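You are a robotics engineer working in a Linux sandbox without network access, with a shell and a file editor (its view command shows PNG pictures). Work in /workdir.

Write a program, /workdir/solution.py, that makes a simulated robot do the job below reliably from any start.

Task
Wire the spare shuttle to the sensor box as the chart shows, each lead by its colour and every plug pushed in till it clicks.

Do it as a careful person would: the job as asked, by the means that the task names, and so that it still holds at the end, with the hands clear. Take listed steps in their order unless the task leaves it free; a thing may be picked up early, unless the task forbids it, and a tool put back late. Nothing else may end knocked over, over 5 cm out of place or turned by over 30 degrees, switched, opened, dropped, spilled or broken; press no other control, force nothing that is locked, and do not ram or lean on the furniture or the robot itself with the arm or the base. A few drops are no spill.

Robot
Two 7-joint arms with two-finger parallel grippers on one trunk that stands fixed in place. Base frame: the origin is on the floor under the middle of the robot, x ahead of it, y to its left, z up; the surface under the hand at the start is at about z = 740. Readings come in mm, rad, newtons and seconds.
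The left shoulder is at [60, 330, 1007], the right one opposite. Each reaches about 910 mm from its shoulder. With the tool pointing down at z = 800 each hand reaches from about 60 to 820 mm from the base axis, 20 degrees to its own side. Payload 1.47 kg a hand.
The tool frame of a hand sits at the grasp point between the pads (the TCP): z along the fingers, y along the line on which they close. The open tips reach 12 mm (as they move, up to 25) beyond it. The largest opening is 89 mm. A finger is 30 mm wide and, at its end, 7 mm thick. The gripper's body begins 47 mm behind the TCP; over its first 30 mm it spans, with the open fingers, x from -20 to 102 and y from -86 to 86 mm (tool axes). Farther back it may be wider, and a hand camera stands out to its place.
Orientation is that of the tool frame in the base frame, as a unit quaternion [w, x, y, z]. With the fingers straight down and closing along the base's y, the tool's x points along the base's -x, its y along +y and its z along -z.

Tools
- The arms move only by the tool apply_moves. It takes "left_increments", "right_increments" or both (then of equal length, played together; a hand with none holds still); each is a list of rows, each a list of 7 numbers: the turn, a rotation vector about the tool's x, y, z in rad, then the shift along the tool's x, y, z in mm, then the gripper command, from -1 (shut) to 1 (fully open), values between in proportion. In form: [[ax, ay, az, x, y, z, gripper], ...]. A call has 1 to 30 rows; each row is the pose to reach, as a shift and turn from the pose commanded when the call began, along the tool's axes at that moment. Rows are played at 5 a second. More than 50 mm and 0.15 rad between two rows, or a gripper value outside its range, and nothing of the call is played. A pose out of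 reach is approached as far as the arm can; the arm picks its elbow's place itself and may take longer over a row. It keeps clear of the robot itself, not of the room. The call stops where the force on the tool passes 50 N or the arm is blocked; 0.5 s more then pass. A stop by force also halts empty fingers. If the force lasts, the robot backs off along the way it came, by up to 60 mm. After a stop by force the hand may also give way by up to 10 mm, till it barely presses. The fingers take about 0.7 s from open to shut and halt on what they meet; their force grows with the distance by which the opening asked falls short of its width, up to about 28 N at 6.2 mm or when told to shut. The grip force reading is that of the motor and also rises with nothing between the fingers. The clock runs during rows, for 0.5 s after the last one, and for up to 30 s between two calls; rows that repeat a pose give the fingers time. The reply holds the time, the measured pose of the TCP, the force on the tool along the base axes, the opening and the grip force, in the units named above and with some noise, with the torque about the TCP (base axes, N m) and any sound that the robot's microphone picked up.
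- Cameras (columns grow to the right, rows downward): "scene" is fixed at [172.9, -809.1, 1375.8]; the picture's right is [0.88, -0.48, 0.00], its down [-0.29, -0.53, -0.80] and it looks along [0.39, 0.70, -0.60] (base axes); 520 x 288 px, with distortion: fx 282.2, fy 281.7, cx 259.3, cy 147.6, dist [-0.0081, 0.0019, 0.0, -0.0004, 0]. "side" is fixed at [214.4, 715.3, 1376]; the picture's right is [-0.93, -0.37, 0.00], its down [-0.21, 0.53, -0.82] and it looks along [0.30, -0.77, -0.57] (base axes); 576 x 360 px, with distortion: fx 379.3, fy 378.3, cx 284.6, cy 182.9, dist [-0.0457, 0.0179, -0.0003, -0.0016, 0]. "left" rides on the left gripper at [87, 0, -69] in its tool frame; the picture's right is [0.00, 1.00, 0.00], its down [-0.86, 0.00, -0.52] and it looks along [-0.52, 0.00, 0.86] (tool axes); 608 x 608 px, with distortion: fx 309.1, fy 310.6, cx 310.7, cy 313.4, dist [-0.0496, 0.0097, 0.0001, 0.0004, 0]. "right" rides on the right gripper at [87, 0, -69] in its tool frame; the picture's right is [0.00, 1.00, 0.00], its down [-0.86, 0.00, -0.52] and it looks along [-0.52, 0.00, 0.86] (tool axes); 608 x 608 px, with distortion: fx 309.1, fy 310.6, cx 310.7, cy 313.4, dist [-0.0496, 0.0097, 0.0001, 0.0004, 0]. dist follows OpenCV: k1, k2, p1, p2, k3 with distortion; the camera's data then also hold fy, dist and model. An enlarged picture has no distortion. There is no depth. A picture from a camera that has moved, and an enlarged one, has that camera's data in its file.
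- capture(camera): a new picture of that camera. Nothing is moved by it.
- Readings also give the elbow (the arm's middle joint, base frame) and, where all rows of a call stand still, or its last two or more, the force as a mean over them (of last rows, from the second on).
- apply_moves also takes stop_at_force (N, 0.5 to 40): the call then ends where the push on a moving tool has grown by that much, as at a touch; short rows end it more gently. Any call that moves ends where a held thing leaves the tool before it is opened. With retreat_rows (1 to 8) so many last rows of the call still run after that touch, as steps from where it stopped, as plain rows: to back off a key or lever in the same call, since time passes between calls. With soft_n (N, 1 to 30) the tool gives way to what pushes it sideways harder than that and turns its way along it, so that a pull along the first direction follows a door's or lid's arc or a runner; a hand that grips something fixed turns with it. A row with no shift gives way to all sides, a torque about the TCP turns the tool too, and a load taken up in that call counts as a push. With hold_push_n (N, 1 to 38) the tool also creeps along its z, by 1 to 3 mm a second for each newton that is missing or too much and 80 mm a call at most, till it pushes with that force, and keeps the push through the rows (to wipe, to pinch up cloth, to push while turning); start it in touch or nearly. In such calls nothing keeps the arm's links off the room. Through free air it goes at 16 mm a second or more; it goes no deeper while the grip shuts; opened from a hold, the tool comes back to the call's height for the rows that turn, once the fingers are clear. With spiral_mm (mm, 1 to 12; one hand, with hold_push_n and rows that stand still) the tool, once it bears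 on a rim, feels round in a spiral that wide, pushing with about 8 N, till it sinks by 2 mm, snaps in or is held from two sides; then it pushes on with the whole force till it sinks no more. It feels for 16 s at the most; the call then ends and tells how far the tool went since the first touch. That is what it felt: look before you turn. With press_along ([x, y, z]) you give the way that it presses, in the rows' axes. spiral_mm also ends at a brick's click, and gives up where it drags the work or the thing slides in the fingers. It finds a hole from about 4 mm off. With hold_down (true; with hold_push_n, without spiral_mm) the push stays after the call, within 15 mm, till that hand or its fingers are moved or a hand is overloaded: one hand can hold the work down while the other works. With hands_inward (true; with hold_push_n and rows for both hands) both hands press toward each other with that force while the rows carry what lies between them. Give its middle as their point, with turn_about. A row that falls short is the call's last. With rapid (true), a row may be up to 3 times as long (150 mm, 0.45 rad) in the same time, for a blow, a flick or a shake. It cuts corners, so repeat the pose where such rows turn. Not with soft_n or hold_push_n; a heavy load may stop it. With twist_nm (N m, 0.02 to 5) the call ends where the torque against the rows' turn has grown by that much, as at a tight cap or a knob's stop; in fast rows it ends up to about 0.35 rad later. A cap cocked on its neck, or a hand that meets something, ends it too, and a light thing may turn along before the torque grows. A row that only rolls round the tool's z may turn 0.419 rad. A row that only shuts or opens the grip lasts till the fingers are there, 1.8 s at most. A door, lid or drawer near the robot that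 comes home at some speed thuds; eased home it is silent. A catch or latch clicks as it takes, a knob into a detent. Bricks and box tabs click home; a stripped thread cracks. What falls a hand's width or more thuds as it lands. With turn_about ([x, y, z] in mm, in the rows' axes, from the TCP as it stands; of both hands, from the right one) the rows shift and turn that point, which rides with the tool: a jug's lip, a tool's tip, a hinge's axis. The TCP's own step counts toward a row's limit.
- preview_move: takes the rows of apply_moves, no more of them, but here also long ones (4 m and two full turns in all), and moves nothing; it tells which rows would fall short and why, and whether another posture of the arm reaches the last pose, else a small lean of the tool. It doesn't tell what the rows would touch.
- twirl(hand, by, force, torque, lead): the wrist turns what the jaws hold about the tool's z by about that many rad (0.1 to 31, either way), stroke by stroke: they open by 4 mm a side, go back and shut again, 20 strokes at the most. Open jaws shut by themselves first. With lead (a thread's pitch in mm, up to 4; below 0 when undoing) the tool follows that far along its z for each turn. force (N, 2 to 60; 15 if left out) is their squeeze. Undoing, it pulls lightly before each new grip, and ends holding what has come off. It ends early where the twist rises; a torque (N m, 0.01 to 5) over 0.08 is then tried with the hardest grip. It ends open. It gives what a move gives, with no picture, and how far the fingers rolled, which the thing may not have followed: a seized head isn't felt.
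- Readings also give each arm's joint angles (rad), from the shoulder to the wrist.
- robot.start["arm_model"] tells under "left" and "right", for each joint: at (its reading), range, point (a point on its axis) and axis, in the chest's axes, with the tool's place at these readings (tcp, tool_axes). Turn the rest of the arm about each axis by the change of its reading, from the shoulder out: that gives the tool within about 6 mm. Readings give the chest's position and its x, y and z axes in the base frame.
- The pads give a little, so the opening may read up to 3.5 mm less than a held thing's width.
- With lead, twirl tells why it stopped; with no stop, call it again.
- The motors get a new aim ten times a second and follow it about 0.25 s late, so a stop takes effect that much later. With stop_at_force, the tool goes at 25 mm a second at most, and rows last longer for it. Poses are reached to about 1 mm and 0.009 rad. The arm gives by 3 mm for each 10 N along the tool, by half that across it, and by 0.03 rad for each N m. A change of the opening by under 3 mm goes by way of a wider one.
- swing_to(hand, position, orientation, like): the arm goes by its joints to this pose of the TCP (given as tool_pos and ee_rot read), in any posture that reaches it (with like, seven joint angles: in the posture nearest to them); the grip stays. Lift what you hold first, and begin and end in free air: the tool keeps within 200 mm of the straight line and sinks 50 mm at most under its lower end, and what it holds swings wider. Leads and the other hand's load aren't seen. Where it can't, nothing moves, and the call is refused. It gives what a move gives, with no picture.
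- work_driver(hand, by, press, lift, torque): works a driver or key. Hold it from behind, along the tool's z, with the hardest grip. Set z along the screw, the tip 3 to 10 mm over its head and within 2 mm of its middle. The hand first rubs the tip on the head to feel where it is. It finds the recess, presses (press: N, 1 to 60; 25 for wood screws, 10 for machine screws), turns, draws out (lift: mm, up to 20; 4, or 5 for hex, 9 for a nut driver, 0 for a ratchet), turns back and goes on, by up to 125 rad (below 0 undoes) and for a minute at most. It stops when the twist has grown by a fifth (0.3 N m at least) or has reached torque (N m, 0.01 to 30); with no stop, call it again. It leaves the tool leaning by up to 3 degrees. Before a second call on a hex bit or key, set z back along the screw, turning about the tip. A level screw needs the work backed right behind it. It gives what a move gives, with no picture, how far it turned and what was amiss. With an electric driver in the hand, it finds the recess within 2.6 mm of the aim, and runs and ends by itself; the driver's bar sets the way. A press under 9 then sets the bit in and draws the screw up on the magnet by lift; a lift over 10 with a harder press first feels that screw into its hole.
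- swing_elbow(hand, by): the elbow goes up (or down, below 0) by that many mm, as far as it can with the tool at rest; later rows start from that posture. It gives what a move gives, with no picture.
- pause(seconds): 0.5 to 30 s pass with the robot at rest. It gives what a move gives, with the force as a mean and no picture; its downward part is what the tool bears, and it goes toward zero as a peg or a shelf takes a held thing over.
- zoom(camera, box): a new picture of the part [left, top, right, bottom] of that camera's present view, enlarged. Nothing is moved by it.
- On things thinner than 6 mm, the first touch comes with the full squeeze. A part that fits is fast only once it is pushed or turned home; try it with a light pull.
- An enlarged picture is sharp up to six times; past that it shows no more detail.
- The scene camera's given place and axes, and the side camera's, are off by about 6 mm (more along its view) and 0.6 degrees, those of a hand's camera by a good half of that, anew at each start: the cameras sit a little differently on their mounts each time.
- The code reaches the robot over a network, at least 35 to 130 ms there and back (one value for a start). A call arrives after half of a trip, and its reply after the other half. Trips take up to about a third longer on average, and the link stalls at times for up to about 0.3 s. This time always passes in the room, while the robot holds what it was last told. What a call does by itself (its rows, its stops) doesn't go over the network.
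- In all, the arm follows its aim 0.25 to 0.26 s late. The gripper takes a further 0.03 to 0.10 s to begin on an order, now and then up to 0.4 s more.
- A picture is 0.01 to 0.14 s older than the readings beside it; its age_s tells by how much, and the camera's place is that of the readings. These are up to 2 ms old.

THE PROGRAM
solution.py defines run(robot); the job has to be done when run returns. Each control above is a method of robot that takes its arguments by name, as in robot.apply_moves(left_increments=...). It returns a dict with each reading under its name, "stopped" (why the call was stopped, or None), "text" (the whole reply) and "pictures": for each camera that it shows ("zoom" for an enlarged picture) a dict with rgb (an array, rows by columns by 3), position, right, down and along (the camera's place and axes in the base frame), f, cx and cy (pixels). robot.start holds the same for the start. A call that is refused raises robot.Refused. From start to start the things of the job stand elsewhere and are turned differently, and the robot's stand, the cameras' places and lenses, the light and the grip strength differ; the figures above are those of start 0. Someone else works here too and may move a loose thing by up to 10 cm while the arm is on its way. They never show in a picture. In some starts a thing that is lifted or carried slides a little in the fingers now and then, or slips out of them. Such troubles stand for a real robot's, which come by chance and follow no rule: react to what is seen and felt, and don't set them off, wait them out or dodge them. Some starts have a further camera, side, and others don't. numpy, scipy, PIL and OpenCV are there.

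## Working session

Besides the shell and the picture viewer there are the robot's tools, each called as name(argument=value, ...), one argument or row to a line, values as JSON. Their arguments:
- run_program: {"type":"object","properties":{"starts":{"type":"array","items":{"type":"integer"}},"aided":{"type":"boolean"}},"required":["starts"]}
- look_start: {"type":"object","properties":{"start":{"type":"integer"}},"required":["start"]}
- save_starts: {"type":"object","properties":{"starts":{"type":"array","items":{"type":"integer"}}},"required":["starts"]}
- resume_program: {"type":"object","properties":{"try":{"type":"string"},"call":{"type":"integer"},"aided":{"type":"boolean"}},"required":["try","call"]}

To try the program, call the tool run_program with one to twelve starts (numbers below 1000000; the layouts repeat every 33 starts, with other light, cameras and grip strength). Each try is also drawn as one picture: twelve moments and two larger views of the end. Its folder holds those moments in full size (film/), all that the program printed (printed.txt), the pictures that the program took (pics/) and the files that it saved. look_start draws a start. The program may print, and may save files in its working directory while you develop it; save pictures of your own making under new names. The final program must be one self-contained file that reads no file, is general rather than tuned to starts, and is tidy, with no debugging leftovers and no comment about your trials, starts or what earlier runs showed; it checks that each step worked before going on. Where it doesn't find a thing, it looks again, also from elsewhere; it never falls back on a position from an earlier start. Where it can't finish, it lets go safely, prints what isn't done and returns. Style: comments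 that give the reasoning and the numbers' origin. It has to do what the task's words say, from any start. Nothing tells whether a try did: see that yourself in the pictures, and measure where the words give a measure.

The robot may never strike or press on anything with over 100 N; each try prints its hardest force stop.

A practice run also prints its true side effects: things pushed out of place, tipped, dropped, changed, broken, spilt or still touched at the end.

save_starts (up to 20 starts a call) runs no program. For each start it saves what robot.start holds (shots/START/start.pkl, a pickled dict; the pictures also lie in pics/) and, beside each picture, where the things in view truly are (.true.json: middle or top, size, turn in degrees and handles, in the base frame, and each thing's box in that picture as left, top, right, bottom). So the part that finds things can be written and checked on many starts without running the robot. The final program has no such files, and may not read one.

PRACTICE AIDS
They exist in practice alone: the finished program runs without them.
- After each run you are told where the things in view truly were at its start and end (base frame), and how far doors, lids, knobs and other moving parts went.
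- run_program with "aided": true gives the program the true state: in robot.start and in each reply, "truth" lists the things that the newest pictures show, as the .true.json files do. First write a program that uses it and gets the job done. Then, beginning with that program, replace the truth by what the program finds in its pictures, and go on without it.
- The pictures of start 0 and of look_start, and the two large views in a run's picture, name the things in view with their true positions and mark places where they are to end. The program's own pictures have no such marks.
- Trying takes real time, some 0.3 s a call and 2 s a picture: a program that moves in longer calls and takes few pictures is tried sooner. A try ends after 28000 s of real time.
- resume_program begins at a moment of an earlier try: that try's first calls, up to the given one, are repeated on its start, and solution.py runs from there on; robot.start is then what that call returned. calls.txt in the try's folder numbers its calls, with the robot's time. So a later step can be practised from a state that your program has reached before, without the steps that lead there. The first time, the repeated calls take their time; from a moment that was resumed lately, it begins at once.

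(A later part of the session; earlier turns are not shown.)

```bash
cd /workdir && cat src/b_bench.py src/bb_chart.py src/c_see.py src/cc_held.py
```

```text
# ---------------------------------------------------------------- the bench and the cameras' mounts

class Bench:
    """The row of sockets: `middle` is that of port 3, `yaw` the heading along which plugs go in."""

    def __init__(self, middle, yaw):
        self.middle, self.yaw = middle, yaw
        self.inward, self.left = heading(yaw), leftward(yaw)

    def point(self, before=0.0, left=0.0, z=SOCKET_Z):
        return self.middle - before * self.inward + left * self.left + (z - SOCKET_Z) * UP

    def socket(self, name):
        return self.point(left=ALONG_ROW[name])

    def before(self, points):
        return (self.middle[:2] - points[..., :2]) @ self.inward[:2]

    def along(self, points):
        return (points[..., :2] - self.middle[:2]) @ self.left[:2]

    def clearance(self, points):
        """How far points (x, y) are from the box, the valve and the shuttle; 0 on or behind them."""
        left = self.along(points)
        beside = np.min([np.maximum(low - left, left - high) for low, high in FIXTURE_SPANS], axis=0)
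        return np.hypot(np.maximum(self.before(points), 0), np.maximum(beside, 0))

    def admits(self, outline, place, yaw):
        """Whether a part of the hand stays off the fixtures, for one pose or for arrays of them."""
        return self.clearance(placed(rectangle(*outline, cell=14), place, yaw)).min(-1) > 3


def ring_evidence(view, xs, ys):
    """For each place at socket height, how much it looks like a bright ring round a dark hole."""
    grey = view.rgb.min(2).astype(np.float32)
    grid = np.stack(np.broadcast_arrays(xs[:, None], ys[None, :], SOCKET_Z), -1)
    spokes = [np.array([0, np.cos(a), np.sin(a)]) for a in np.arange(8) * np.pi / 4]
    ring = np.array([view.sample(grid + 7 * spoke, grey) for spoke in spokes])
    outside = np.array([view.sample(grid + 12 * spoke, grey) for spoke in spokes])
    weakest = np.sort(ring - np.maximum(outside, view.sample(grid, grey)), 0)[:4].mean(0)
    return np.clip(weakest / (ring.mean(0) + 20), 0, None)


def find_row(views):
    """The evidence for the likeliest place of the row of sockets, and that place, to about 10 mm."""
    cell = 2.0
    xs, ys = np.arange(400, 860, cell), np.arange(-700, 700, cell)
    maps = [ndimage.maximum_filter(ring_evidence(view, xs, ys), 3) for view in views]
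    best = (0.0, None)
    for yaw in np.radians(np.arange(-15, 15.1, 0.5)):
        total = 0
        for evidence in maps:
            shifts = [np.round(-v * leftward(yaw)[:2] / cell).astype(int) for v in ALONG_ROW.values()]
            summed = sum(np.roll(evidence, shift, (0, 1)) for shift in shifts)
            total = total + cv2.GaussianBlur(cv2.dilate(summed, np.ones((7, 7))), (0, 0), 1.5)
        i, j = np.unravel_index(total.argmax(), total.shape)
        if total[i, j] > best[0]:
            best = (total[i, j], Bench(np.array([xs[i], ys[j], SOCKET_Z]), yaw))
    return best


def find_ring(view, near, yaw, reach):
    """The middle of a socket's ring within `reach` mm of a place, in its upright face, and the match (0..1)."""
    cell = 0.25
    t = np.arange(-10, 10.01, cell)
    radius = np.hypot(*np.meshgrid(t, t))
    ring = cv2.GaussianBlur(((radius > 5.6) & (radius < 8.3)).astype(np.float32), (0, 0), 2)
    t = np.arange(-10 - reach, 10.01 + reach, cell)
    face = view.sample(near + t[None, :, None] * leftward(yaw) + t[:, None, None] * UP)
    match = cv2.matchTemplate(face.min(2).astype(np.float32), ring, cv2.TM_CCOEFF_NORMED)
    _, score, _, (j, i) = cv2.minMaxLoc(match)
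    if not (0 < i < len(match) - 1 and 0 < j < len(match) - 1):
        return near, 0.0
    across = (j + peak_offset(match[i, j - 1:j + 2])) * cell - reach
    up = (i + peak_offset(match[i - 1:i + 2, j])) * cell - reach
    return near + across * leftward(yaw) + up * UP, score


def peak_offset(three):
    before, top, after = three
    return 0.5 * (before - after) / min(before - 2 * top + after, -1e-9)


def adjust(views, bench, reach):
    """Fit both cameras' mounts and the bench's place to the rings seen in (side, view) pairs.

    Returns the mounts, the bench and whether the fit can be trusted."""
    sightings = []
    for side, view in views:
        rings = [(left, *find_ring(view, bench.point(left=left), bench.yaw, reach)) for left in ALONG_ROW.values()]
        rings = [(left, *view.project(point)) for left, point, score in rings if score > RING_MATCH]
        if rings:
            sightings.append((side, view, np.array(rings)))

    def unpack(x):
        return {"left": x[:6], "right": x[6:12]}, Bench(bench.middle + [x[12], x[13], 0], bench.yaw + x[14])

    def residuals(x):
        mounts, moved = unpack(x)
        errors = [0.2 * x / spread]
        for side, view, rings in sightings:
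            view.set_mount(mounts[side])
            errors.append((view.project(moved.point(left=rings[:, :1])) - rings[:, 1:]).ravel())
        return np.concatenate(errors)

    spread = np.r_[np.tile([0.006] * 3 + [4.0] * 3, 2), 30, 30, 0.1]
    fit = least_squares(residuals, np.zeros(15), loss="soft_l1", f_scale=0.3, x_scale=spread)
    mounts, moved = unpack(fit.x)
    for side, view in views:
        view.set_mount(mounts[side])
    enough = all(sum(len(rings) for hand, _, rings in sightings if hand == side) >= 12 for side in SIDES)
    return mounts, moved, enough and np.median(np.abs(fit.fun[15:])) < 0.5


# ---------------------------------------------------------------- the chart

def lettering(ink):
    """An inked area stretched to a fixed size and blurred, so that different typefaces can be compared."""
    rows, columns = np.nonzero(ink > 0.5)
    if len(rows) < 10:
        return np.zeros(24 * 160)
    ink = ink[rows.min():rows.max() + 1, columns.min():columns.max() + 1].astype(np.float32)
    ink = cv2.GaussianBlur(cv2.resize(ink, (160, 24), interpolation=cv2.INTER_AREA), (0, 0), 1.5).ravel()
    return (ink - ink.mean()) / (np.linalg.norm(ink - ink.mean()) + 1e-6)


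def written(text):
    """A text as the chart would print it, in a plain bold typeface."""
    page = Image.new("L", (600, 90))
    ImageDraw.Draw(page).text((5, 5), text, 255, ImageFont.load_default(60), stroke_width=1)
    return lettering(np.array(page) / 255)


def best_match(likeness, names):
    """One name for each row, by the best total likeness; None unless each row's own favourite is that name."""
    _, columns = linear_sum_assignment(-likeness)
    return [names[k] for k in columns] if (columns == likeness.argmax(1)).all() else None


def chart_frames(rgb):
    """Corners (clockwise from the top left) of the five frames round the names in an upright picture."""
    grey = cv2.cvtColor(rgb, cv2.COLOR_RGB2GRAY).astype(np.float32)
    paper = cv2.morphologyEx(grey, cv2.MORPH_CLOSE, np.ones((15, 15)))
    contours, family = cv2.findContours((grey < 0.86 * paper).astype(np.uint8), cv2.RETR_CCOMP, cv2.CHAIN_APPROX_NONE)
    frames = []
    for contour, (_, _, _, parent) in zip(contours, family[0] if contours else []):
        hull = cv2.convexHull(contour)[:, 0].astype(np.float32)
        corners = hull[[(hull @ way).argmax() for way in ([-1, -2], [1, -2], [1, 2], [-1, 2])]]
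        width, height = np.linalg.norm(corners[1] - corners[0]), np.linalg.norm(corners[3] - corners[0])
        if parent >= 0 and width > 40 and 3 < width / (height + 1) < 8 and (
                cv2.contourArea(corners) > 0.85 * cv2.contourArea(hull)):
            frames.append(corners)
    stacks = [[other for other in frames if np.abs(other - frame)[:, 0].max() < 0.4 * np.ptp(frame[:, 0])]
              for frame in frames]
    stacks = [stack for stack in stacks if len(stack) == 5]
    return np.array(sorted(stacks[0], key=lambda corners: corners[0, 1])) if stacks else None


def read_chart(picture):
    """{colour: (port, far socket)} from a hand's picture of the chart, or None if it can't be read for sure."""
    rgb = np.ascontiguousarray(picture[::-1, ::-1])  # the hand's camera sees the bench upside down
    frames = chart_frames(rgb)
    if frames is None:
        return None
    # Seen square on, at 100 pixels to a row: the end of the lead's sketch, then the framed name.
    square = [[[100, top], [480, top], [480, top + 74], [100, top + 74]] for top in 13 + 100 * np.arange(5)]
    warp, _ = cv2.findHomography(frames.reshape(-1, 2), np.float32(square).reshape(-1, 2))
    page = cv2.warpPerspective(rgb, warp, (500, 500), flags=cv2.INTER_CUBIC).astype(np.float32)
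    names, colours = [], []
    for row in page.reshape(5, 100, -1, 3):
        row = row / np.percentile(row[:, 100:480], 75, axis=(0, 1))
        ink = 1 - row[24:76, 111:469].mean(2)
        names.append(lettering(ink / np.percentile(ink, 97)))
        end = row[56:74, 45:75]
        shares = [layer.mean() for layer in colour_layers(end).values()]
        colours.append(shares + [(end.max(2) < 0.5).mean() * (1 - sum(shares))])
    far_names = [name for name in ALONG_ROW if not name.isdigit()]
    colours = best_match(np.array(colours), COLOURS)
    names = best_match(np.array(names) @ np.array([written(name) for name in far_names]).T, far_names)
    # The rows are those of ports 1 to 5, from the top.
    return colours and names and {colour: (port, name) for port, colour, name in zip("12345", colours, names)}


# ---------------------------------------------------------------- the leads on the table

def colour_layers(image):
    """How much each pixel of an image, divided by its white, shows each of the four bright colours."""
    hue, saturation, value = cv2.split(cv2.cvtColor(image.astype(np.float32), cv2.COLOR_RGB2HSV))
    lit = ramp(saturation * value, 0.08, 0.16)
    return {colour: lit * ramp(saturation / full, 0.4, 0.65) * (np.abs(wrap(np.radians(hue - middle))) < np.radians(spread))
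            for colour, (middle, spread, full) in HUES.items()}


@dataclass(eq=False)
class Plug:
    """A loose plug: the middle of its coloured body (x, y), where it points, and the run of its cable."""
    colour: str
    place: np.ndarray
    yaw: float
    score: float
    table: "TableMap"
    cable: np.ndarray

    def points(self, shape):
        return placed(shape, self.place, self.yaw)

    def line(self):
        """Points along the middle of the plug and of its cable."""
        return np.vstack([self.points(rectangle(-16, 30, 0, 0, cell=4)), self.cable[:, :2]])


def distinct(plugs):
    """Of several sightings of one plug, keep the surest."""
    kept = []
    for plug in sorted(plugs, key=lambda plug: -plug.score):
        if all(np.linalg.norm(plug.place - other.place) > 12 for other in kept):
            kept.append(plug)
    return kept


def truest(plug, sightings):
    """Of about equally sure sightings of a plug, the one from most nearly overhead."""
    return min((other for other in sightings if other.colour == plug.colour and other.score > 0.85 * plug.score
                and np.linalg.norm(other.place - plug.place) < 12), key=lambda other: other.table.sideways(other.place))


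class TableMap:
    """The table from above, a pixel to the millimetre: where each lead's colour is seen."""

    BODY = rectangle(-9, 9, 0, 6)
    TAIL = np.vstack([rectangle(-20, -13, 0, 2.5), rectangle(-31, -23, 0, 1)])
    FLANKS = np.vstack([rectangle(-10, 10, 9.5, 11), rectangle(-22, -15, 7, 8.5)])
    NOSE = np.vstack([rectangle(13.5, 20, 0, 6), rectangle(21, 30, 0, 3)])

    def __init__(self, view, bench, centre, reach):
        self.view, self.bench, self.low = view, bench, np.asarray(centre[:2]) - reach
        sides = [np.arange(2 * half) for half in reach]
        self.points = self.low + lattice(*sides).reshape(len(sides[0]), -1, 2)
        grid = np.dstack([self.points, np.full(self.points.shape[:2], PLUG_Z - 2)])
        inside = (view.sample(grid, view.clear_part()) > 0.99) & (bench.clearance(self.points) > 6)
        # Most of what is seen is the grey table, which gives the picture's white.
        image = view.sample(grid).astype(np.float32) * inside[..., None]
        self.white = np.median(image[inside], axis=0)
        image /= self.white
        # Black is what is much darker than the table right round it; wide dark areas (the floor) are not.
        table = cv2.morphologyEx(cv2.blur(image.min(2), (3, 3)), cv2.MORPH_CLOSE, np.ones((35, 35)))
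        self.seen = (inside & (table > 0.45)).astype(np.float32)
        self.layers = {colour: layer * self.seen for colour, layer in colour_layers(image).items()}
        bright = cv2.dilate(sum(self.layers.values()), np.ones((3, 3)))
        black = ramp(image.max(2) / (table + 0.01), 0.6, 0.45) * (1 - bright) * self.seen
        # The shadows along other plugs are as dark, but not 4 mm wide.
        black = cv2.morphologyEx(black, cv2.MORPH_OPEN, cv2.getStructuringElement(cv2.MORPH_CROSS, (3, 3)))
        patches, count = ndimage.label(black > 0.15)
        areas = ndimage.sum_labels(black, patches, np.arange(count + 1))
        self.layers["black"] = black * (areas > 70)[patches] * (patches > 0)

    def sideways(self, place):
        """How far along the row a place is from the camera; things off the table seem shifted by a tenth of that."""
        return abs(self.bench.along(place) - self.bench.along(self.view.place))

    def at(self, layer, points):
        index = np.moveaxis(points - self.low, -1, 0)
        return ndimage.map_coordinates(layer, index, order=1, mode="constant", output=np.float32)

    def foreign(self, colour):
        return np.max([layer for other, layer in self.layers.items() if other != colour], axis=0)

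    def plugs(self, colour):
        """The loose plugs of one colour, the surest first."""
        own = self.layers[colour]
        likely = np.maximum(own, 0.7 * self.foreign(colour))

        def score(poses):
            body, tail, flanks, nose = (self.at(layer, placed(part, poses, poses[:, 2])).mean(-1) for layer, part in (
                (likely, self.BODY), (likely, self.TAIL), (own, self.FLANKS), (own, self.NOSE)))
            return body ** 3 * (0.5 + 0.5 * tail) * (1 - 0.7 * flanks) * (1 - nose)

        # A 15 mm body fills most of a 15 mm square, the 5 mm cable a third of it.
        bulk = cv2.GaussianBlur(cv2.blur(own, (13, 13)), (0, 0), 2)
        peaks = (bulk == ndimage.maximum_filter(bulk, 9)) & (bulk > 0.45)
        found = []
        for start in self.points[peaks][np.argsort(-bulk[peaks])[:12]]:
            pose = np.r_[start, 0.0]
            for shifts, turns in (([-4, 0, 4], np.arange(0, 360, 12)), (np.arange(-3, 3.1, 1.5), np.arange(-9, 10, 3)),
                                  (np.arange(-1, 1.1, 0.5), np.arange(-3, 3.1, 1))):
                poses = pose + lattice(shifts, shifts, np.radians(turns))
                scores = score(poses)
                pose = poses[scores > scores.max() - 0.005].mean(0) if len(turns) < 10 else poses[scores.argmax()]
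            place, yaw = pose[:2], wrap(pose[2])
            # Seen from above, a seated plug looks like one that lies with its nose inside the box.
            if scores.max() > PLUG_MATCH and self.bench.clearance(place + 22 * heading(yaw)[:2]) > 0:
                found.append(Plug(colour, place, yaw, scores.max(), self, self.trace(colour, place - 20 * heading(yaw)[:2], yaw)))
        return distinct(found)

    def end_of_cable(self, colour, socket):
        """A guess at a plug that doesn't show: it lies where the cable from its lead's other plug is last seen."""
        run = self.trace(colour, self.bench.point(50, ALONG_ROW[socket])[:2], self.bench.yaw)[::-1] + [0, 0, np.pi]
        return Plug(colour, run[0, :2] + 20 * heading(run[0, 2])[:2], wrap(run[0, 2]), 0.0, self, run)

    def trace(self, colour, place, yaw):
        """Follow a cable back from a place, in 4 mm steps, as rows of x, y and the heading towards its plug."""
        own = self.layers[colour]
        # 1 where the colour shows, -1 on bare table, 0 where it could be hidden.
        evidence = own - (1 - own) * (1 - self.foreign(colour)) * self.seen
        turns = np.radians(np.arange(-30, 31, 3))
        probe = rectangle(-14, -2, 0, 1, cell=1)
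        run = [place]
        while 4 * len(run) < CABLE_LENGTH - 20 and self.at(self.seen, place[None])[0] > 0.5:
            scores = self.at(evidence, placed(probe, place, yaw + turns)).mean(-1) - 0.6 * turns ** 2
            if scores.max() < -0.4:
                break
            yaw += turns[scores.argmax()]
            place = place - 4 * heading(yaw)[:2]
            run.append(place)
        if len(run) < 2:
            return np.array([[*place, yaw]])
        dx, dy = ndimage.uniform_filter1d(-np.gradient(run, axis=0), 5, axis=0, mode="nearest").T
        return np.c_[run, np.unwrap(np.arctan2(dy, dx))]


# ---------------------------------------------------------------- a plug in the hand or in a socket

def plug_skin(view, tip, forward, behind):
    """The upper side of a plug, unrolled: a row for each distance behind its tip."""
    side = np.cross(UP, forward)
    around = np.radians(np.arange(-50, 51, 4))[:, None]
    return view.sample(tip - behind[:, None, None] * forward + PLUG_RADIUS * (np.cos(around) * UP + np.sin(around) * side))


def colour_share(pixels, colour):
    """The share of some pixels, divided by their white, that have a lead's colour."""
    layers = colour_layers(pixels)
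    if colour == "black":
        return np.mean((pixels.max(2) < 0.6) * (1 - sum(layers.values())))
    return layers[colour].mean()


def collar_shift(view, tip, forward):
    """How much farther forward than expected a held plug is, by the edge between its body and its bright collar."""
    behind = np.arange(COLLAR_END - 14, COLLAR_END + 14, 0.1)
    skin = np.log(plug_skin(view, tip, forward, behind).min(2) + 12.0).mean(1)
    # A step from bright to dark, with a collar's length of bright before it and dark body after it.
    sharp = -ndimage.gaussian_filter1d(skin, 2, order=1)
    broad = np.convolve(np.pad(skin, 60, "edge"), np.r_[-np.ones(60), 0, np.ones(60)] / 60, "valid")
    best = np.argmax(np.maximum(sharp, 0) * np.maximum(broad, 0))
    return COLLAR_END - behind[best], broad[best]
```

```bash
cd /workdir && cat dev/hooks.py dev/summ.py dev/res.py dev/grid.py; ls dev
```

```text
import builtins, pickle, time
np.set_printoptions(precision=1, suppress=True, linewidth=220)
_LOG = open('log.txt', 'w'); _N = [0, 0]; _JOB = []; _REC = []
def DEBUG(*a):
    t = max((arm.reply.get('clock', 0) for arm in _JOB[0].arms.values())) if _JOB else 0
    builtins.print(f'[{_N[0]} t{t:.0f}]', *[round(float(v), 2) if isinstance(v, (float, np.floating)) else v for v in a], file=_LOG, flush=True)
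def _count(robot):
    for name in ('apply_moves', 'swing_to', 'capture', 'zoom'):
        def wrapped(f=getattr(robot, name), **k):
            _N[0] += 1
            r = f(**k)
            if r.get('heard') and r['heard'] != 'snap': DEBUG('HEARD', r['heard'])
            if r.get('stopped') and 'as much as was asked' not in r['stopped']: DEBUG('NOTE stop', f.__name__, r['stopped'][:110])
            return r
        setattr(robot, name, wrapped)
def DEBUG_IF(c, *a):
    if c: DEBUG(*a)
def DEBUG_HELD(view, *a):
    DEBUG(*a)
    if a[-1] > 0 or abs(a[2]) > 3 or a[4]: cv2.imwrite(f'held{_N[0]}.jpg', view.rgb[..., ::-1])
def DEBUG_SCENE(scene, tables):
    looks = [(t.view, t) for t in tables]
    b = _JOB[0].bench; _N[1] += 1
    xs = np.arange(b.middle[0] + 30, b.middle[0] - 345, -1.5); ys = np.arange(b.middle[1] + 540, b.middle[1] - 570, -1.5)
    G = np.stack(np.broadcast_arrays(xs[:, None], ys[None], 745.), -1)
    k = np.argmin([np.abs(ys - v.place[1]) for v, _ in looks], 0); im = np.zeros(G.shape, np.uint8)
    for i, (v, t) in enumerate(looks): im[:, k == i] = np.clip(v.sample(G) / t.white * 170, 0, 255)[:, k == i]
    px = lambda p: np.round(np.stack([ys[0] - p[..., 1], xs[0] - p[..., 0]], -1) / 1.5).astype(np.int32)
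    for p in scene.plugs: cv2.polylines(im, [px(p.points(np.array([[-14, -11], [14, -11], [36, 0], [14, 11], [-14, 11]])))], 1, (255, 0, 255))
    for p in scene.plugs:
        for q in px(p.cable[::3, :2]): cv2.circle(im, tuple(map(int, q)), 1, (255, 255, 255), -1)
    cv2.putText(im, str(_N[0]), (690, 240), 0, .5, (255, 0, 0)); cv2.imwrite(f'map{_N[1]:02d}.jpg', im[..., ::-1])
    DEBUG('SCENE', sorted(scene.filled), [(p.colour[:3], round(float(p.score), 2)) for p in scene.plugs if p.score < .85], len(scene.plugs))
    pickle.dump(({s: a.mount for s, a in _JOB[0].arms.items()}, (b.middle, b.yaw)), open('cal.pkl', 'wb'))
_init = Job.__init__
def _job_init(self, robot):
    _count(robot); _init(self, robot); _JOB.append(self)
Job.__init__ = _job_init
def print(*a):
    DEBUG('PRINT', *a)
    if str(a[0]).startswith(('not done', 'all ten')): builtins.print(*a)
import sys,glob,re,os
run=sys.argv[1]
for d in sorted(glob.glob(f'/workdir/runs/{run}_start*'),key=lambda s:int(s.split('start')[-1])):
    if not os.path.exists(d+'/log.txt'): print(d,'no log'); continue
    L=open(d+'/log.txt').read().splitlines()
    pulls=sum(' pull ' in l for l in L); push=[l for l in L if ' push ' in l]
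    print(d.split('_')[-1],'pulls',pulls,'pushes',len(push),'nosnap',sum('snap' not in l for l in push), 'rev',sum(bool(re.search(r"held .* 1$",l)) for l in L)//2, L[-1][:60].replace('PRINT ',''))
    T=[l for l in L if 'TROUBLE' in l or 'HEARD' in l or 'NOTE' in l or ('PRINT' in l and ('reach' in l or 'no way' in l or 'stopped' in l))]
    for l in T[:8]: print('    ',l[:130])
    if len(T)>8: print('     ...',len(T))
"""res.py RUN_startS CALL [extra.py]: append a resuming run() to solution.py"""
import sys,pickle,base64,re,numpy as np
d,call=sys.argv[1],int(sys.argv[2]); s=int(d.split('start')[-1])
st=pickle.load(open(f'/workdir/shots/{s%33}/start.pkl','rb'))
mounts,(mid,yaw)=pickle.load(open(f'/workdir/runs/{d}/cal.pkl','rb'))
filled=[]
for l in open(f'/workdir/runs/{d}/log.txt'):
    m=re.match(r"\[(\d+) t\d+\] SCENE (\[.*?\])",l)
    if m:
        filled=eval(m[2])
        if int(m[1])>=call: break
model={k:st[k] for k in ('arm_model','chest axes','chest position')}
blob=base64.b64encode(pickle.dumps((model,{k:list(map(float,v)) for k,v in mounts.items()},list(map(float,mid)),float(yaw),filled))).decode()
code=f'''
import base64
def resumed(robot):
    model, mounts, mid, yaw, filled = pickle.loads(base64.b64decode("{blob}"))
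    for k, v in model.items(): robot.start.setdefault(k, v)
    job = Job(robot); _N[0] = {call}
    for side, arm in job.arms.items(): arm.mount = np.array(mounts[side]); arm.opening = min(arm.width, 89)
    job.bench = Bench(np.array(mid), yaw); job.clicked = set(filled)
    job.wiring = dict(yellow=("1", "HOME SENSOR"), blue=("2", "VALVE OUT"), orange=("3", "PART SENSOR"), black=("4", "VALVE BACK"), green=("5", "END SENSOR"))
    job.colour_of = {{n: c for c, e in job.wiring.items() for n in e}}
    return job
def run(robot):
    job = resumed(robot)
    try: job.wire()
    except Trouble as t: print(t)
    job.hands_off(); builtins.print(len(job.clicked), "in")
'''
if len(sys.argv)>3: code+=open(sys.argv[3]).read()
open('/workdir/solution.py','a').write(code)
import sys,cv2,numpy as np
# grid.py out cols scale files...
out,cols,sc=sys.argv[1],int(sys.argv[2]),float(sys.argv[3])
ims=[cv2.imread(f) for f in sys.argv[4:]]
h=max(i.shape[0] for i in ims);w=max(i.shape[1] for i in ims)
o=[]
for f,i in zip(sys.argv[4:],ims):
    c=np.zeros((h,w,3),np.uint8);c[:i.shape[0],:i.shape[1]]=i
    c=cv2.resize(c,None,fx=sc,fy=sc,interpolation=cv2.INTER_AREA if sc<1 else cv2.INTER_CUBIC)
    cv2.putText(c,f.split('/')[-1][:-4],(3,14),0,.5,(0,0,255),1);o.append(c)
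while len(o)%cols:o.append(o[0]*0)
cv2.imwrite(out,np.vstack([np.hstack(o[i:i+cols]) for i in range(0,len(o),cols)]))
aided1.py
aided2.py
aided3.py
bench.pkl
bench0.py
cam0.py
data.py
first.py
g.png
g16.png
g2.png
grid.py
hand.py
held.py
hooks.py
kin0.py
lay.py
lib0.py
m0.png
m12.png
m18.png
m24.png
m30.png
m6.png
mont.py
old_geom.py
prof.py
r_left.png
r_right.png
rec.py
res.py
ring0.py
sides.png
sol_013.py
src_014
summ.py
t_chart.py
t_close.py
t_held.py
t_map.py
top.py
x_jam.py
x_w1.py
x_watch.py
```

run_program(
  starts=[9,11,12,13,5,15],
)

```text
start 9: the program ran to its end; ended at 1203 s after 736 calls; force stops 0; side effects: none; picture: runs/020_start9/film.png
truly, at the start (base frame, mm): yellow lead middle [347.0, -30.0, 744.0]; yellow plug middle [491.0, 44.0, 747.0], turned -83.0 degrees; yellow plug middle [476.0, -85.0, 747.0], turned -82.0 degrees; blue lead middle [281.0, 215.0, 742.0]; blue plug middle [413.0, 290.0, 747.0], turned -85.0 degrees; blue plug middle [423.0, 164.0, 747.0], turned -85.0 degrees; orange lead middle [288.0, -173.0, 743.0]; orange plug middle [380.0, -54.0, 748.0], turned -61.0 degrees; orange plug middle [447.0, -175.0, 747.0], turned -71.0 degrees; black lead middle [402.0, 67.0, 743.0]; black plug middle [550.0, 101.0, 747.0], turned -101.0 degrees; black plug middle [523.0, -24.0, 747.0], turned -100.0 degrees; green lead middle [353.0, -325.0, 743.0]; green plug middle [503.0, -357.0, 747.0], turned -128.0 degrees; green plug middle [424.0, -459.0, 747.0], turned -127.0 degrees
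truly, at the end (base frame, mm): yellow lead middle [446.0, -89.0, 758.0]; yellow plug middle [569.0, 50.0, 780.0], turned -90.0 degrees; yellow plug middle [570.0, -225.0, 780.0], turned -90.0 degrees; blue lead middle [334.0, 23.0, 741.0]; blue plug middle [230.0, 49.0, 575.0], turned -1.0 degrees; blue plug middle [567.0, 11.0, 781.0], turned -91.0 degrees; orange lead middle [446.0, -168.0, 758.0]; orange plug middle [569.0, -30.0, 780.0], turned -89.0 degrees; orange plug middle [570.0, -305.0, 780.0], turned -90.0 degrees; black lead middle [367.0, 19.0, 743.0]; black plug middle [524.0, 28.0, 748.0], turned -108.0 degrees; black plug middle [473.0, -77.0, 748.0], turned -104.0 degrees; green lead middle [446.0, -249.0, 758.0]; green plug middle [570.0, -110.0, 780.0], turned -90.0 degrees; green plug middle [570.0, -385.0, 780.0], turned -90.0 degrees
not done: no plug in 4, VALVE OUT, VALVE BACK

start 11: the program ran to its end; ended at 811 s after 458 calls; force stops 0; side effects: none; picture: runs/020_start11/film.png
truly, at the start (base frame, mm): yellow lead middle [465.0, 54.0, 743.0]; yellow plug middle [593.0, 135.0, 747.0], turned -82.0 degrees; yellow plug middle [610.0, 9.0, 747.0], turned -82.0 degrees; blue lead middle [495.0, 504.0, 743.0]; blue plug middle [646.0, 524.0, 747.0], turned -107.0 degrees; blue plug middle [607.0, 402.0, 747.0], turned -107.0 degrees; orange lead middle [388.0, -12.0, 743.0]; orange plug middle [533.0, 30.0, 747.0], turned -98.0 degrees; orange plug middle [515.0, -94.0, 747.0], turned -99.0 degrees; black lead middle [452.0, 321.0, 743.0]; black plug middle [604.0, 326.0, 747.0], turned -113.0 degrees; black plug middle [554.0, 208.0, 747.0], turned -113.0 degrees; green lead middle [438.0, -235.0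, 743.0]; green plug middle [554.0, -136.0, 747.0], turned -75.0 degrees; green plug middle [588.0, -260.0, 747.0], turned -75.0 degrees
truly, at the end (base frame, mm): yellow lead middle [548.0, 8.0, 757.0]; yellow plug middle [669.0, 150.0, 780.0], turned -90.0 degrees; yellow plug middle [669.0, -125.0, 780.0], turned -90.0 degrees; blue lead middle [544.0, 238.0, 759.0]; blue plug middle [669.0, 370.0, 780.0], turned -90.0 degrees; blue plug middle [669.0, 110.0, 780.0], turned -90.0 degrees; orange lead middle [546.0, -70.0, 758.0]; orange plug middle [669.0, 70.0, 780.0], turned -90.0 degrees; orange plug middle [669.0, -205.0, 780.0], turned -90.0 degrees; black lead middle [541.0, 148.0, 758.0]; black plug middle [669.0, 270.0, 780.0], turned -90.0 degrees; black plug middle [669.0, 30.0, 780.0], turned -90.0 degrees; green lead middle [546.0, -148.0, 759.0]; green plug middle [669.0, -10.0, 780.0], turned -90.0 degrees; green plug middle [669.0, -285.0, 780.0], turned -90.0 degrees
all ten plugs are in

start 12: the program ran to its end; ended at 729 s after 429 calls; force stops 0; side effects: none; picture: runs/020_start12/film.png
truly, at the start (base frame, mm): yellow lead middle [479.0, -51.0, 743.0]; yellow plug middle [622.0, -2.0, 747.0], turned -95.0 degrees; yellow plug middle [609.0, -129.0, 747.0], turned -95.0 degrees; blue lead middle [520.0, 484.0, 743.0]; blue plug middle [670.0, 458.0, 747.0], turned -125.0 degrees; blue plug middle [598.0, 353.0, 747.0], turned -125.0 degrees; orange lead middle [369.0, -53.0, 742.0]; orange plug middle [498.0, 28.0, 747.0], turned -82.0 degrees; orange plug middle [513.0, -97.0, 748.0], turned -83.0 degrees; black lead middle [460.0, 165.0, 743.0]; black plug middle [578.0, 261.0, 747.0], turned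 -76.0 degrees; black plug middle [610.0, 137.0, 747.0], turned -76.0 degrees; green lead middle [462.0, -305.0, 743.0]; green plug middle [598.0, -239.0, 747.0], turned -89.0 degrees; green plug middle [601.0, -367.0, 747.0], turned -89.0 degrees
truly, at the end (base frame, mm): yellow lead middle [546.0, -39.0, 757.0]; yellow plug middle [669.0, 100.0, 780.0], turned -90.0 degrees; yellow plug middle [670.0, -175.0, 780.0], turned -90.0 degrees; blue lead middle [544.0, 189.0, 758.0]; blue plug middle [669.0, 320.0, 780.0], turned -90.0 degrees; blue plug middle [669.0, 60.0, 780.0], turned -90.0 degrees; orange lead middle [546.0, -118.0, 758.0]; orange plug middle [669.0, 20.0, 780.0], turned -90.0 degrees; orange plug middle [670.0, -255.0, 780.0], turned -90.0 degrees; black lead middle [541.0, 100.0, 758.0]; black plug middle [669.0, 220.0, 780.0], turned -90.0 degrees; black plug middle [669.0, -20.0, 780.0], turned -90.0 degrees; green lead middle [546.0, -196.0, 758.0]; green plug middle [669.0, -60.0, 780.0], turned -90.0 degrees; green plug middle [670.0, -335.0, 780.0], turned -90.0 degrees
all ten plugs are in

start 13: the program ran to its end; ended at 834 s after 487 calls; force stops 0; side effects: none; picture: runs/020_start13/film.png
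truly, at the start (base frame, mm): yellow lead middle [345.0, 57.0, 743.0]; yellow plug middle [470.0, 142.0, 747.0], turned -86.0 degrees; yellow plug middle [492.0, 16.0, 747.0], turned -78.0 degrees; blue lead middle [269.0, 438.0, 742.0]; blue plug middle [418.0, 469.0, 747.0], turned -103.0 degrees; blue plug middle [390.0, 346.0, 747.0], turned -103.0 degrees; orange lead middle [355.0, -98.0, 746.0]; orange plug middle [423.0, 43.0, 748.0], turned -44.0 degrees; orange plug middle [495.0, -58.0, 748.0], turned -52.0 degrees; black lead middle [286.0, 178.0, 743.0]; black plug middle [429.0, 227.0, 747.0], turned -94.0 degrees; black plug middle [416.0, 100.0, 747.0], turned -93.0 degrees; green lead middle [383.0, -174.0, 743.0]; green plug middle [526.0, -123.0, 747.0], turned -95.0 degrees; green plug middle [515.0, -251.0, 747.0], turned -95.0 degrees
truly, at the end (base frame, mm): yellow lead middle [447.0, 10.0, 759.0]; yellow plug middle [569.0, 150.0, 780.0], turned -90.0 degrees; yellow plug middle [570.0, -125.0, 780.0], turned -90.0 degrees; blue lead middle [446.0, 226.0, 761.0]; blue plug middle [569.0, 370.0, 780.0], turned -90.0 degrees; blue plug middle [569.0, 110.0, 780.0], turned -90.0 degrees; orange lead middle [446.0, -71.0, 758.0]; orange plug middle [569.0, 70.0, 780.0], turned -89.0 degrees; orange plug middle [569.0, -205.0, 780.0], turned -90.0 degrees; black lead middle [445.0, 171.0, 759.0]; black plug middle [569.0, 270.0, 780.0], turned -90.0 degrees; black plug middle [569.0, 30.0, 780.0], turned -90.0 degrees; green lead middle [446.0, -149.0, 758.0]; green plug middle [569.0, -10.0, 780.0], turned -90.0 degrees; green plug middle [570.0, -285.0, 780.0], turned -90.0 degrees
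all ten plugs are in

start 5: the program ran to its end; ended at 633 s after 381 calls; force stops 0; side effects: none; picture: runs/020_start5/film.png
truly, at the start (base frame, mm): yellow lead middle [427.0, -43.0, 744.0]; yellow plug middle [551.0, 24.0, 747.0], turned -86.0 degrees; yellow plug middle [579.0, -88.0, 747.0], turned -85.0 degrees; blue lead middle [401.0, 231.0, 743.0]; blue plug middle [548.0, 270.0, 747.0], turned -100.0 degrees; blue plug middle [525.0, 144.0, 747.0], turned -100.0 degrees; orange lead middle [333.0, -119.0, 742.0]; orange plug middle [443.0, -15.0, 748.0], turned -68.0 degrees; orange plug middle [484.0, -134.0, 747.0], turned -73.0 degrees; black lead middle [358.0, 69.0, 743.0]; black plug middle [450.0, 192.0, 748.0], turned -57.0 degrees; black plug middle [506.0, 82.0, 747.0], turned -60.0 degrees; green lead middle [324.0, -412.0, 742.0]; green plug middle [445.0, -320.0, 747.0], turned -77.0 degrees; green plug middle [473.0, -444.0, 747.0], turned -77.0 degrees
truly, at the end (base frame, mm): yellow lead middle [497.0, -94.0, 757.0]; yellow plug middle [619.0, 50.0, 780.0], turned -90.0 degrees; yellow plug middle [620.0, -225.0, 780.0], turned -90.0 degrees; blue lead middle [494.0, 141.0, 759.0]; blue plug middle [619.0, 270.0, 780.0], turned -90.0 degrees; blue plug middle [619.0, 10.0, 780.0], turned -90.0 degrees; orange lead middle [497.0, -165.0, 758.0]; orange plug middle [619.0, -30.0, 780.0], turned -90.0 degrees; orange plug middle [620.0, -305.0, 780.0], turned -90.0 degrees; black lead middle [491.0, 48.0, 758.0]; black plug middle [619.0, 170.0, 780.0], turned -90.0 degrees; black plug middle [619.0, -70.0, 780.0], turned -90.0 degrees; green lead middle [496.0, -246.0, 758.0]; green plug middle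 [619.0, -110.0, 780.0], turned -90.0 degrees; green plug middle [620.0, -385.0, 780.0], turned -90.0 degrees
all ten plugs are in

start 15: the program ran to its end; ended at 835 s after 478 calls; force stops 0; side effects: none; picture: runs/020_start15/film.png
truly, at the start (base frame, mm): yellow lead middle [343.0, 92.0, 744.0]; yellow plug middle [461.0, 188.0, 747.0], turned -76.0 degrees; yellow plug middle [492.0, 62.0, 747.0], turned -76.0 degrees; blue lead middle [269.0, 509.0, 741.0]; blue plug middle [420.0, 505.0, 747.0], turned -116.0 degrees; blue plug middle [365.0, 390.0, 747.0], turned -116.0 degrees; orange lead middle [270.0, 1.0, 742.0]; orange plug middle [358.0, 125.0, 747.0], turned -61.0 degrees; orange plug middle [421.0, 14.0, 747.0], turned -61.0 degrees; black lead middle [310.0, 199.0, 744.0]; black plug middle [434.0, 258.0, 747.0], turned -80.0 degrees; black plug middle [457.0, 133.0, 747.0], turned -80.0 degrees; green lead middle [262.0, -198.0, 741.0]; green plug middle [408.0, -158.0, 747.0], turned -99.0 degrees; green plug middle [388.0, -283.0, 747.0], turned -99.0 degrees; wiring chart middle [795.0, 133.0, 899.0], turned -85.0 degrees
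truly, at the end (base frame, mm): yellow lead middle [454.0, 38.0, 757.0]; yellow plug middle [569.0, 200.0, 780.0], turned -89.0 degrees; yellow plug middle [570.0, -75.0, 780.0], turned -90.0 degrees; blue lead middle [445.0, 278.0, 760.0]; blue plug middle [569.0, 420.0, 780.0], turned -90.0 degrees; blue plug middle [569.0, 160.0, 780.0], turned -90.0 degrees; orange lead middle [446.0, -20.0, 759.0]; orange plug middle [569.0, 120.0, 780.0], turned -90.0 degrees; orange plug middle [570.0, -155.0, 780.0], turned -90.0 degrees; black lead middle [449.0, 231.0, 759.0]; black plug middle [569.0, 320.0, 780.0], turned -90.0 degrees; black plug middle [569.0, 81.0, 780.0], turned -92.0 degrees; green lead middle [455.0, -70.0, 761.0]; green plug middle [569.0, 40.0, 780.0], turned -90.0 degrees; green plug middle [570.0, -235.0, 780.0], turned -90.0 degrees
all ten plugs are in
```

```bash
cd /workdir && python3 dev/summ.py 020; ls runs/020_start9; cut -c1-170 runs/020_start9/log.txt | sed -n '1,200p' | grep -v ' held \| push \| descend ' | tail -90
```

```text
start5 pulls 1 pushes 10 nosnap 0 rev 0 [381 t633] all ten plugs are in
start9 pulls 38 pushes 7 nosnap 0 rev 0 [736 t1203] not done: no plug in 4, VALVE OUT, VALVE B
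     [195 t314] NOTE let_go stopped [569.1   9.  809.2]
     [312 t499] TROUBLE the black plug is no longer where it was seen
     [355 t568] TROUBLE the black plug is no longer where it was seen
     [436 t699] TROUBLE the black plug is no longer where it was seen
     [458 t744] TROUBLE the lead was held back or left the fingers on its way
     [460 t751] NOTE let_go stopped [ 434.4 -146.1  894.3]
     [522 t858] TROUBLE the blue cable is no longer where it was seen
     [555 t908] TROUBLE the blue cable is no longer where it was seen
     ... 12
start11 pulls 4 pushes 10 nosnap 0 rev 1 [458 t810] all ten plugs are in
start12 pulls 3 pushes 10 nosnap 0 rev 1 [429 t729] all ten plugs are in
start13 pulls 10 pushes 10 nosnap 0 rev 0 [487 t834] all ten plugs are in
start15 pulls 4 pushes 10 nosnap 0 rev 1 [478 t835] all ten plugs are in
     [196 t314] NOTE let_go stopped [569.2  79.8 805.2]
     [199 t318] NOTE stop call stopped (left hand): the held thing left the tool; the commanded pose is now the measured one
     [199 t319] PRINT the left arm was stopped on its way: stopped (left hand): the held thing left the tool; the commanded pose is now
cal.pkl
calls.txt
film
film.png
log.txt
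map01.jpg
map02.jpg
map03.jpg
map04.jpg
map05.jpg
map06.jpg
map07.jpg
map08.jpg
map09.jpg
map10.jpg
map11.jpg
map12.jpg
map13.jpg
map14.jpg
map15.jpg
map16.jpg
map17.jpg
map18.jpg
map19.jpg
map20.jpg
pics
printed.txt
solution.py
[321 t510] harms {'blu>bla': 0.3, 'bla>blu': 2.1}
[321 t510] STEP blue VALVE OUT [486.1 123.4] -12.38 0.97 ('left', 0, 0.7)
[325 t516] close [484.9 125.5] -11.57 1.0 15.85 75.34
[325 t516] plans [(np.float64(10.91), 61), (np.float64(10.09), 58), (np.float64(4.97), 16)]
[325 t516] pull blue 16 [403.8 139.9] -8.19 [328.7 185. ] -21.38 left 0
[328 t520] cable [407.7 139.3  -0.1] [154.  153.4 154.8 155.7 158.8 162.9]
[328 t520] plans [(np.float64(10.91), 61), (np.float64(10.09), 58), (np.float64(5.15), 20)]
[328 t520] pull blue 20 [387.8 141.3] -0.38 [298.5 192.9] -20.35 left 0
[331 t524] cable [375.8 140.3   0.1] [153.1 157.7 154.4 145.8 133.  122.7]
[331 t524] plans [(np.float64(10.91), 61), (np.float64(10.09), 58), (np.float64(5.5), 27), (np.float64(5.37), 24)]
[331 t524] pull blue 24 [371.9 140.4] 5.62 [352.2 229.7] -38.47 left 0
[334 t527] cable [364.  138.3   0.2] [147.5 131.9 126.6 123.1 121.1 122.2]
[334 t527] STEP black VALVE BACK [547.  101.5] -10.57 0.98 ('left', 0, 0.7)
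[337 t530] close [546.1 102.2] -10.94 1.0 100.0 0.0
[337 t530] plans [(np.float64(6.33), 43)]
[337 t530] pull black 43 [357.9 129.8] 12.8 [306.8 292.7] -38.52 left 0
[340 t534] cable [348.4 131.    0.7] [204.  217.5 216.2 220.7 210.5 191.9]
[340 t534] plans [(np.float64(6.67), 47)]
[340 t534] pull black 47 [343.6 123.3] 37.15 [286.  291.8] -36.11 right 0
[344 t542] cable [337.2 119.7   0.8] [162.2 159.7 158.2 157.5 155.1 155.3]
[344 t542] plans [(np.float64(6.97), 51)]
[344 t542] pull black 51 [332.4 111.9] 53.03 [298.1 331.7] -42.76 left 1
[349 t555] cable [329.9 109.2   1. ] [158.2 155.8 152.8 150.3 150.4 152.9]
[349 t555] STEP black 4 [517.  -39.2] -18.1 0.76 ('right', 0, 0.7)
[355 t568] PRINT the black plug is no longer where it was seen; looking again
[355 t568] TROUBLE the black plug is no longer where it was seen
[364 t577] SCENE ['1', '2', '3', '5', 'END SENSOR', 'HOME SENSOR', 'PART SENSOR'] [('bla', 0.73)] 3
[364 t577] harms {'blu>bla': 0.3, 'bla>blu': 2.1}
[364 t577] plans [(np.float64(11.01), 61), (np.float64(10.71), 58), (np.float64(6.36), 36)]
[364 t577] pull blue 36 [326.6 125.8] 40.19 [304.7 -24.4] 39.27 left 0
[368 t585] cable [327.3 124.4   0.7] [144.7 145.4 143.6 145.3 143.8 144. ]
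[368 t585] plans [(np.float64(11.01), 61), (np.float64(10.71), 58), (np.float64(9.71), 55), (np.float64(6.71), 40)]
[368 t585] pull blue 40 [317.  113.2] 60.91 [326.5 -27.9] 43.59 left 0
[371 t589] cable [319.7 115.6   1. ] [149.3 147.7 148.8 149.4 151.4 154.3]
[371 t589] plans [(np.float64(11.01), 61), (np.float64(10.71), 58), (np.float64(9.71), 55), (np.float64(6.91), 44)]
[371 t589] pull blue 44 [311.   98.3] 76.5 [361.8 -77. ] 58.27 left 0
[374 t593] cable [310.   86.    1.5] [149.1 152.  153.2 150.4 148.5 142.8]
[374 t593] plans [(np.float64(5.81), 30)]
[374 t593] pull black 30 [409.4 126. ] -6.36 [340.5 275.4] -40.09 left 0
[377 t598] cable [409.7 127.9  -0.1] [149.6 149.7 149.8 149.8 150.7 149.6]
[377 t598] plans [(np.float64(7.51), 59)]
[377 t598] pull black 59 [317.6  83.7] 72.23 [297.8 355.7] -45.57 left 1
[382 t609] cable [320.3  91.3   1.2] [168.1 171.6 176.9 181.6 187.6 194.1]
[382 t609] plans [(np.float64(7.94), 63)]
[382 t609] pull black 63 [314.   68.2] 80.32 [308.1 405.9] -51.88 left 1
[385 t614] cable [316.7  75.8   1.4] [182.8 191.9 201.4 206.3 222.4 227.3]
[385 t614] plans [(np.float64(4.5), 4)]
[385 t614] pull black 4 [482.8 -27.9] -18.7 [427.8 -57.6] 11.63 right 0
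[391 t628] cable [463.5 -22.5  -0.3] [247.  194.6 138.4  91.4  59.8  33.5]
[391 t628] plans [(np.float64(4.65), 8)]
[391 t628] pull black 8 [467.7 -22.7] -18.7 [412.1 -60.6] 11.53 right 0
[394 t631] cable [459.7 -21.2  -0.3] [115.5  79.1  49.4  23.8  10.5  23. ]
[400 t641] cable width 4.0
[401 t645] carry [-1.6  1.3 -1.8] 4.0 False 
[413 t664] SCENE ['1', '2', '3', '5', 'END SENSOR', 'HOME SENSOR', 'PART SENSOR'] [('bla', 0.61)] 3
[413 t664] harms {'bla>blu': 1.9}
[413 t664] plans [(np.float64(11.65), 63), (np.float64(5.09), 22)]
[413 t664] pull blue 22 [380.4 127.5] 14.15 [311.3 154.8] -7.01 left 0
[417 t671] cable [388.3 128.2   0.2] [140.6 147.4 154.9 158.1 159.1 160.2]
[417 t671] plans [(np.float64(11.65), 63), (np.float64(8.58), 51)]
[417 t671] pull blue 51 [308.5  53.3] 94.24 [ 410.9 -135.1] 73.98 left 0
[420 t676] cable [309.4  53.1   1.7] [ 93.4  94.1  89.7  91.7 111.7 116.6]
[420 t676] plans [(np.float64(11.65), 63), (np.float64(10.94), 55)]
[420 t676] pull blue 55 [311.4  37.6] 108.05 [ 428.7 -155.9] 78.41 left 0
[423 t679] cable [317.9  26.9   2.1] [117.3 121.8 114.9 103.9  81.8  59.6]
[423 t679] plans [(np.float64(5.06), 20)]
[423 t679] pull black 20 [448.1 113.4] -1.6 [411.   69.6] 13.24 left 0
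[426 t685] cable [448.4 115.3  -0. ] [130.   92.6  80.6  90.5  98.6 105.7]
[426 t685] plans [(np.float64(5.52), 24)]
[426 t685] pull black 24 [432.1 113.3] 1.7 [391.7  90.2] 4.22 left 0
[429 t688] cable [440.2 114.7  -0. ] [ 91.4 101.2 110.1 124.1 132.2 135.7]
[429 t688] plans [(np.float64(5.96), 32)]
[429 t688] pull black 32 [400.1 112.3] -0.7 [292.3 274.5] -34.13 right 0
[433 t697] cable [408.1 113.7  -0. ] [127.8 134.4 136.6 140.7 146.7 151.5]
[433 t697] STEP black 4 [471.9 -53.8] 16.5 0.61 ('right', 0, 0.7)
[436 t699] PRINT the black plug is no longer where it was seen; looking again
[436 t699] TROUBLE the black plug is no longer where it was seen
[445 t710] SCENE ['1', '2', '3', '5', 'END SENSOR', 'HOME SENSOR', 'PART SENSOR'] [('bla', 0.6)] 3
[445 t710] harms {'bla>blu': 1.9}
[445 t710] plans [(np.float64(10.02), 60)]
[445 t710] pull blue 60 [320.4  19.6] 124.59 [ 455.3 -180.4] 84.04 right -2
[450 t722] cable [321.   20.    2.2] [14.7  2.   0.   0.   0.   0. ]
[456 t731] cable width 3.7
[457 t742] carry [-5.8 12.4 11.7] 3.7 True 
[460 t751] NOTE let_go stopped [ 434.4 -146.1  894.3]
[473 t772] SCENE ['1', '2', '3', '5', 'END SENSOR', 'HOME SENSOR', 'PART SENSOR'] [('bla', 0.8)] 3
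[473 t772] harms {'blu>bla': 0.3, 'bla>blu': 2.2}
[473 t772] STEP blue VALVE OUT [457.9  42.8] 62.36 0.99 ('left', 0, 0.7)
[477 t779] close [456.4  41.1] 61.05 1.0 35.84 97.02
[477 t779] plans [(np.float64(3.35), 17)]
```

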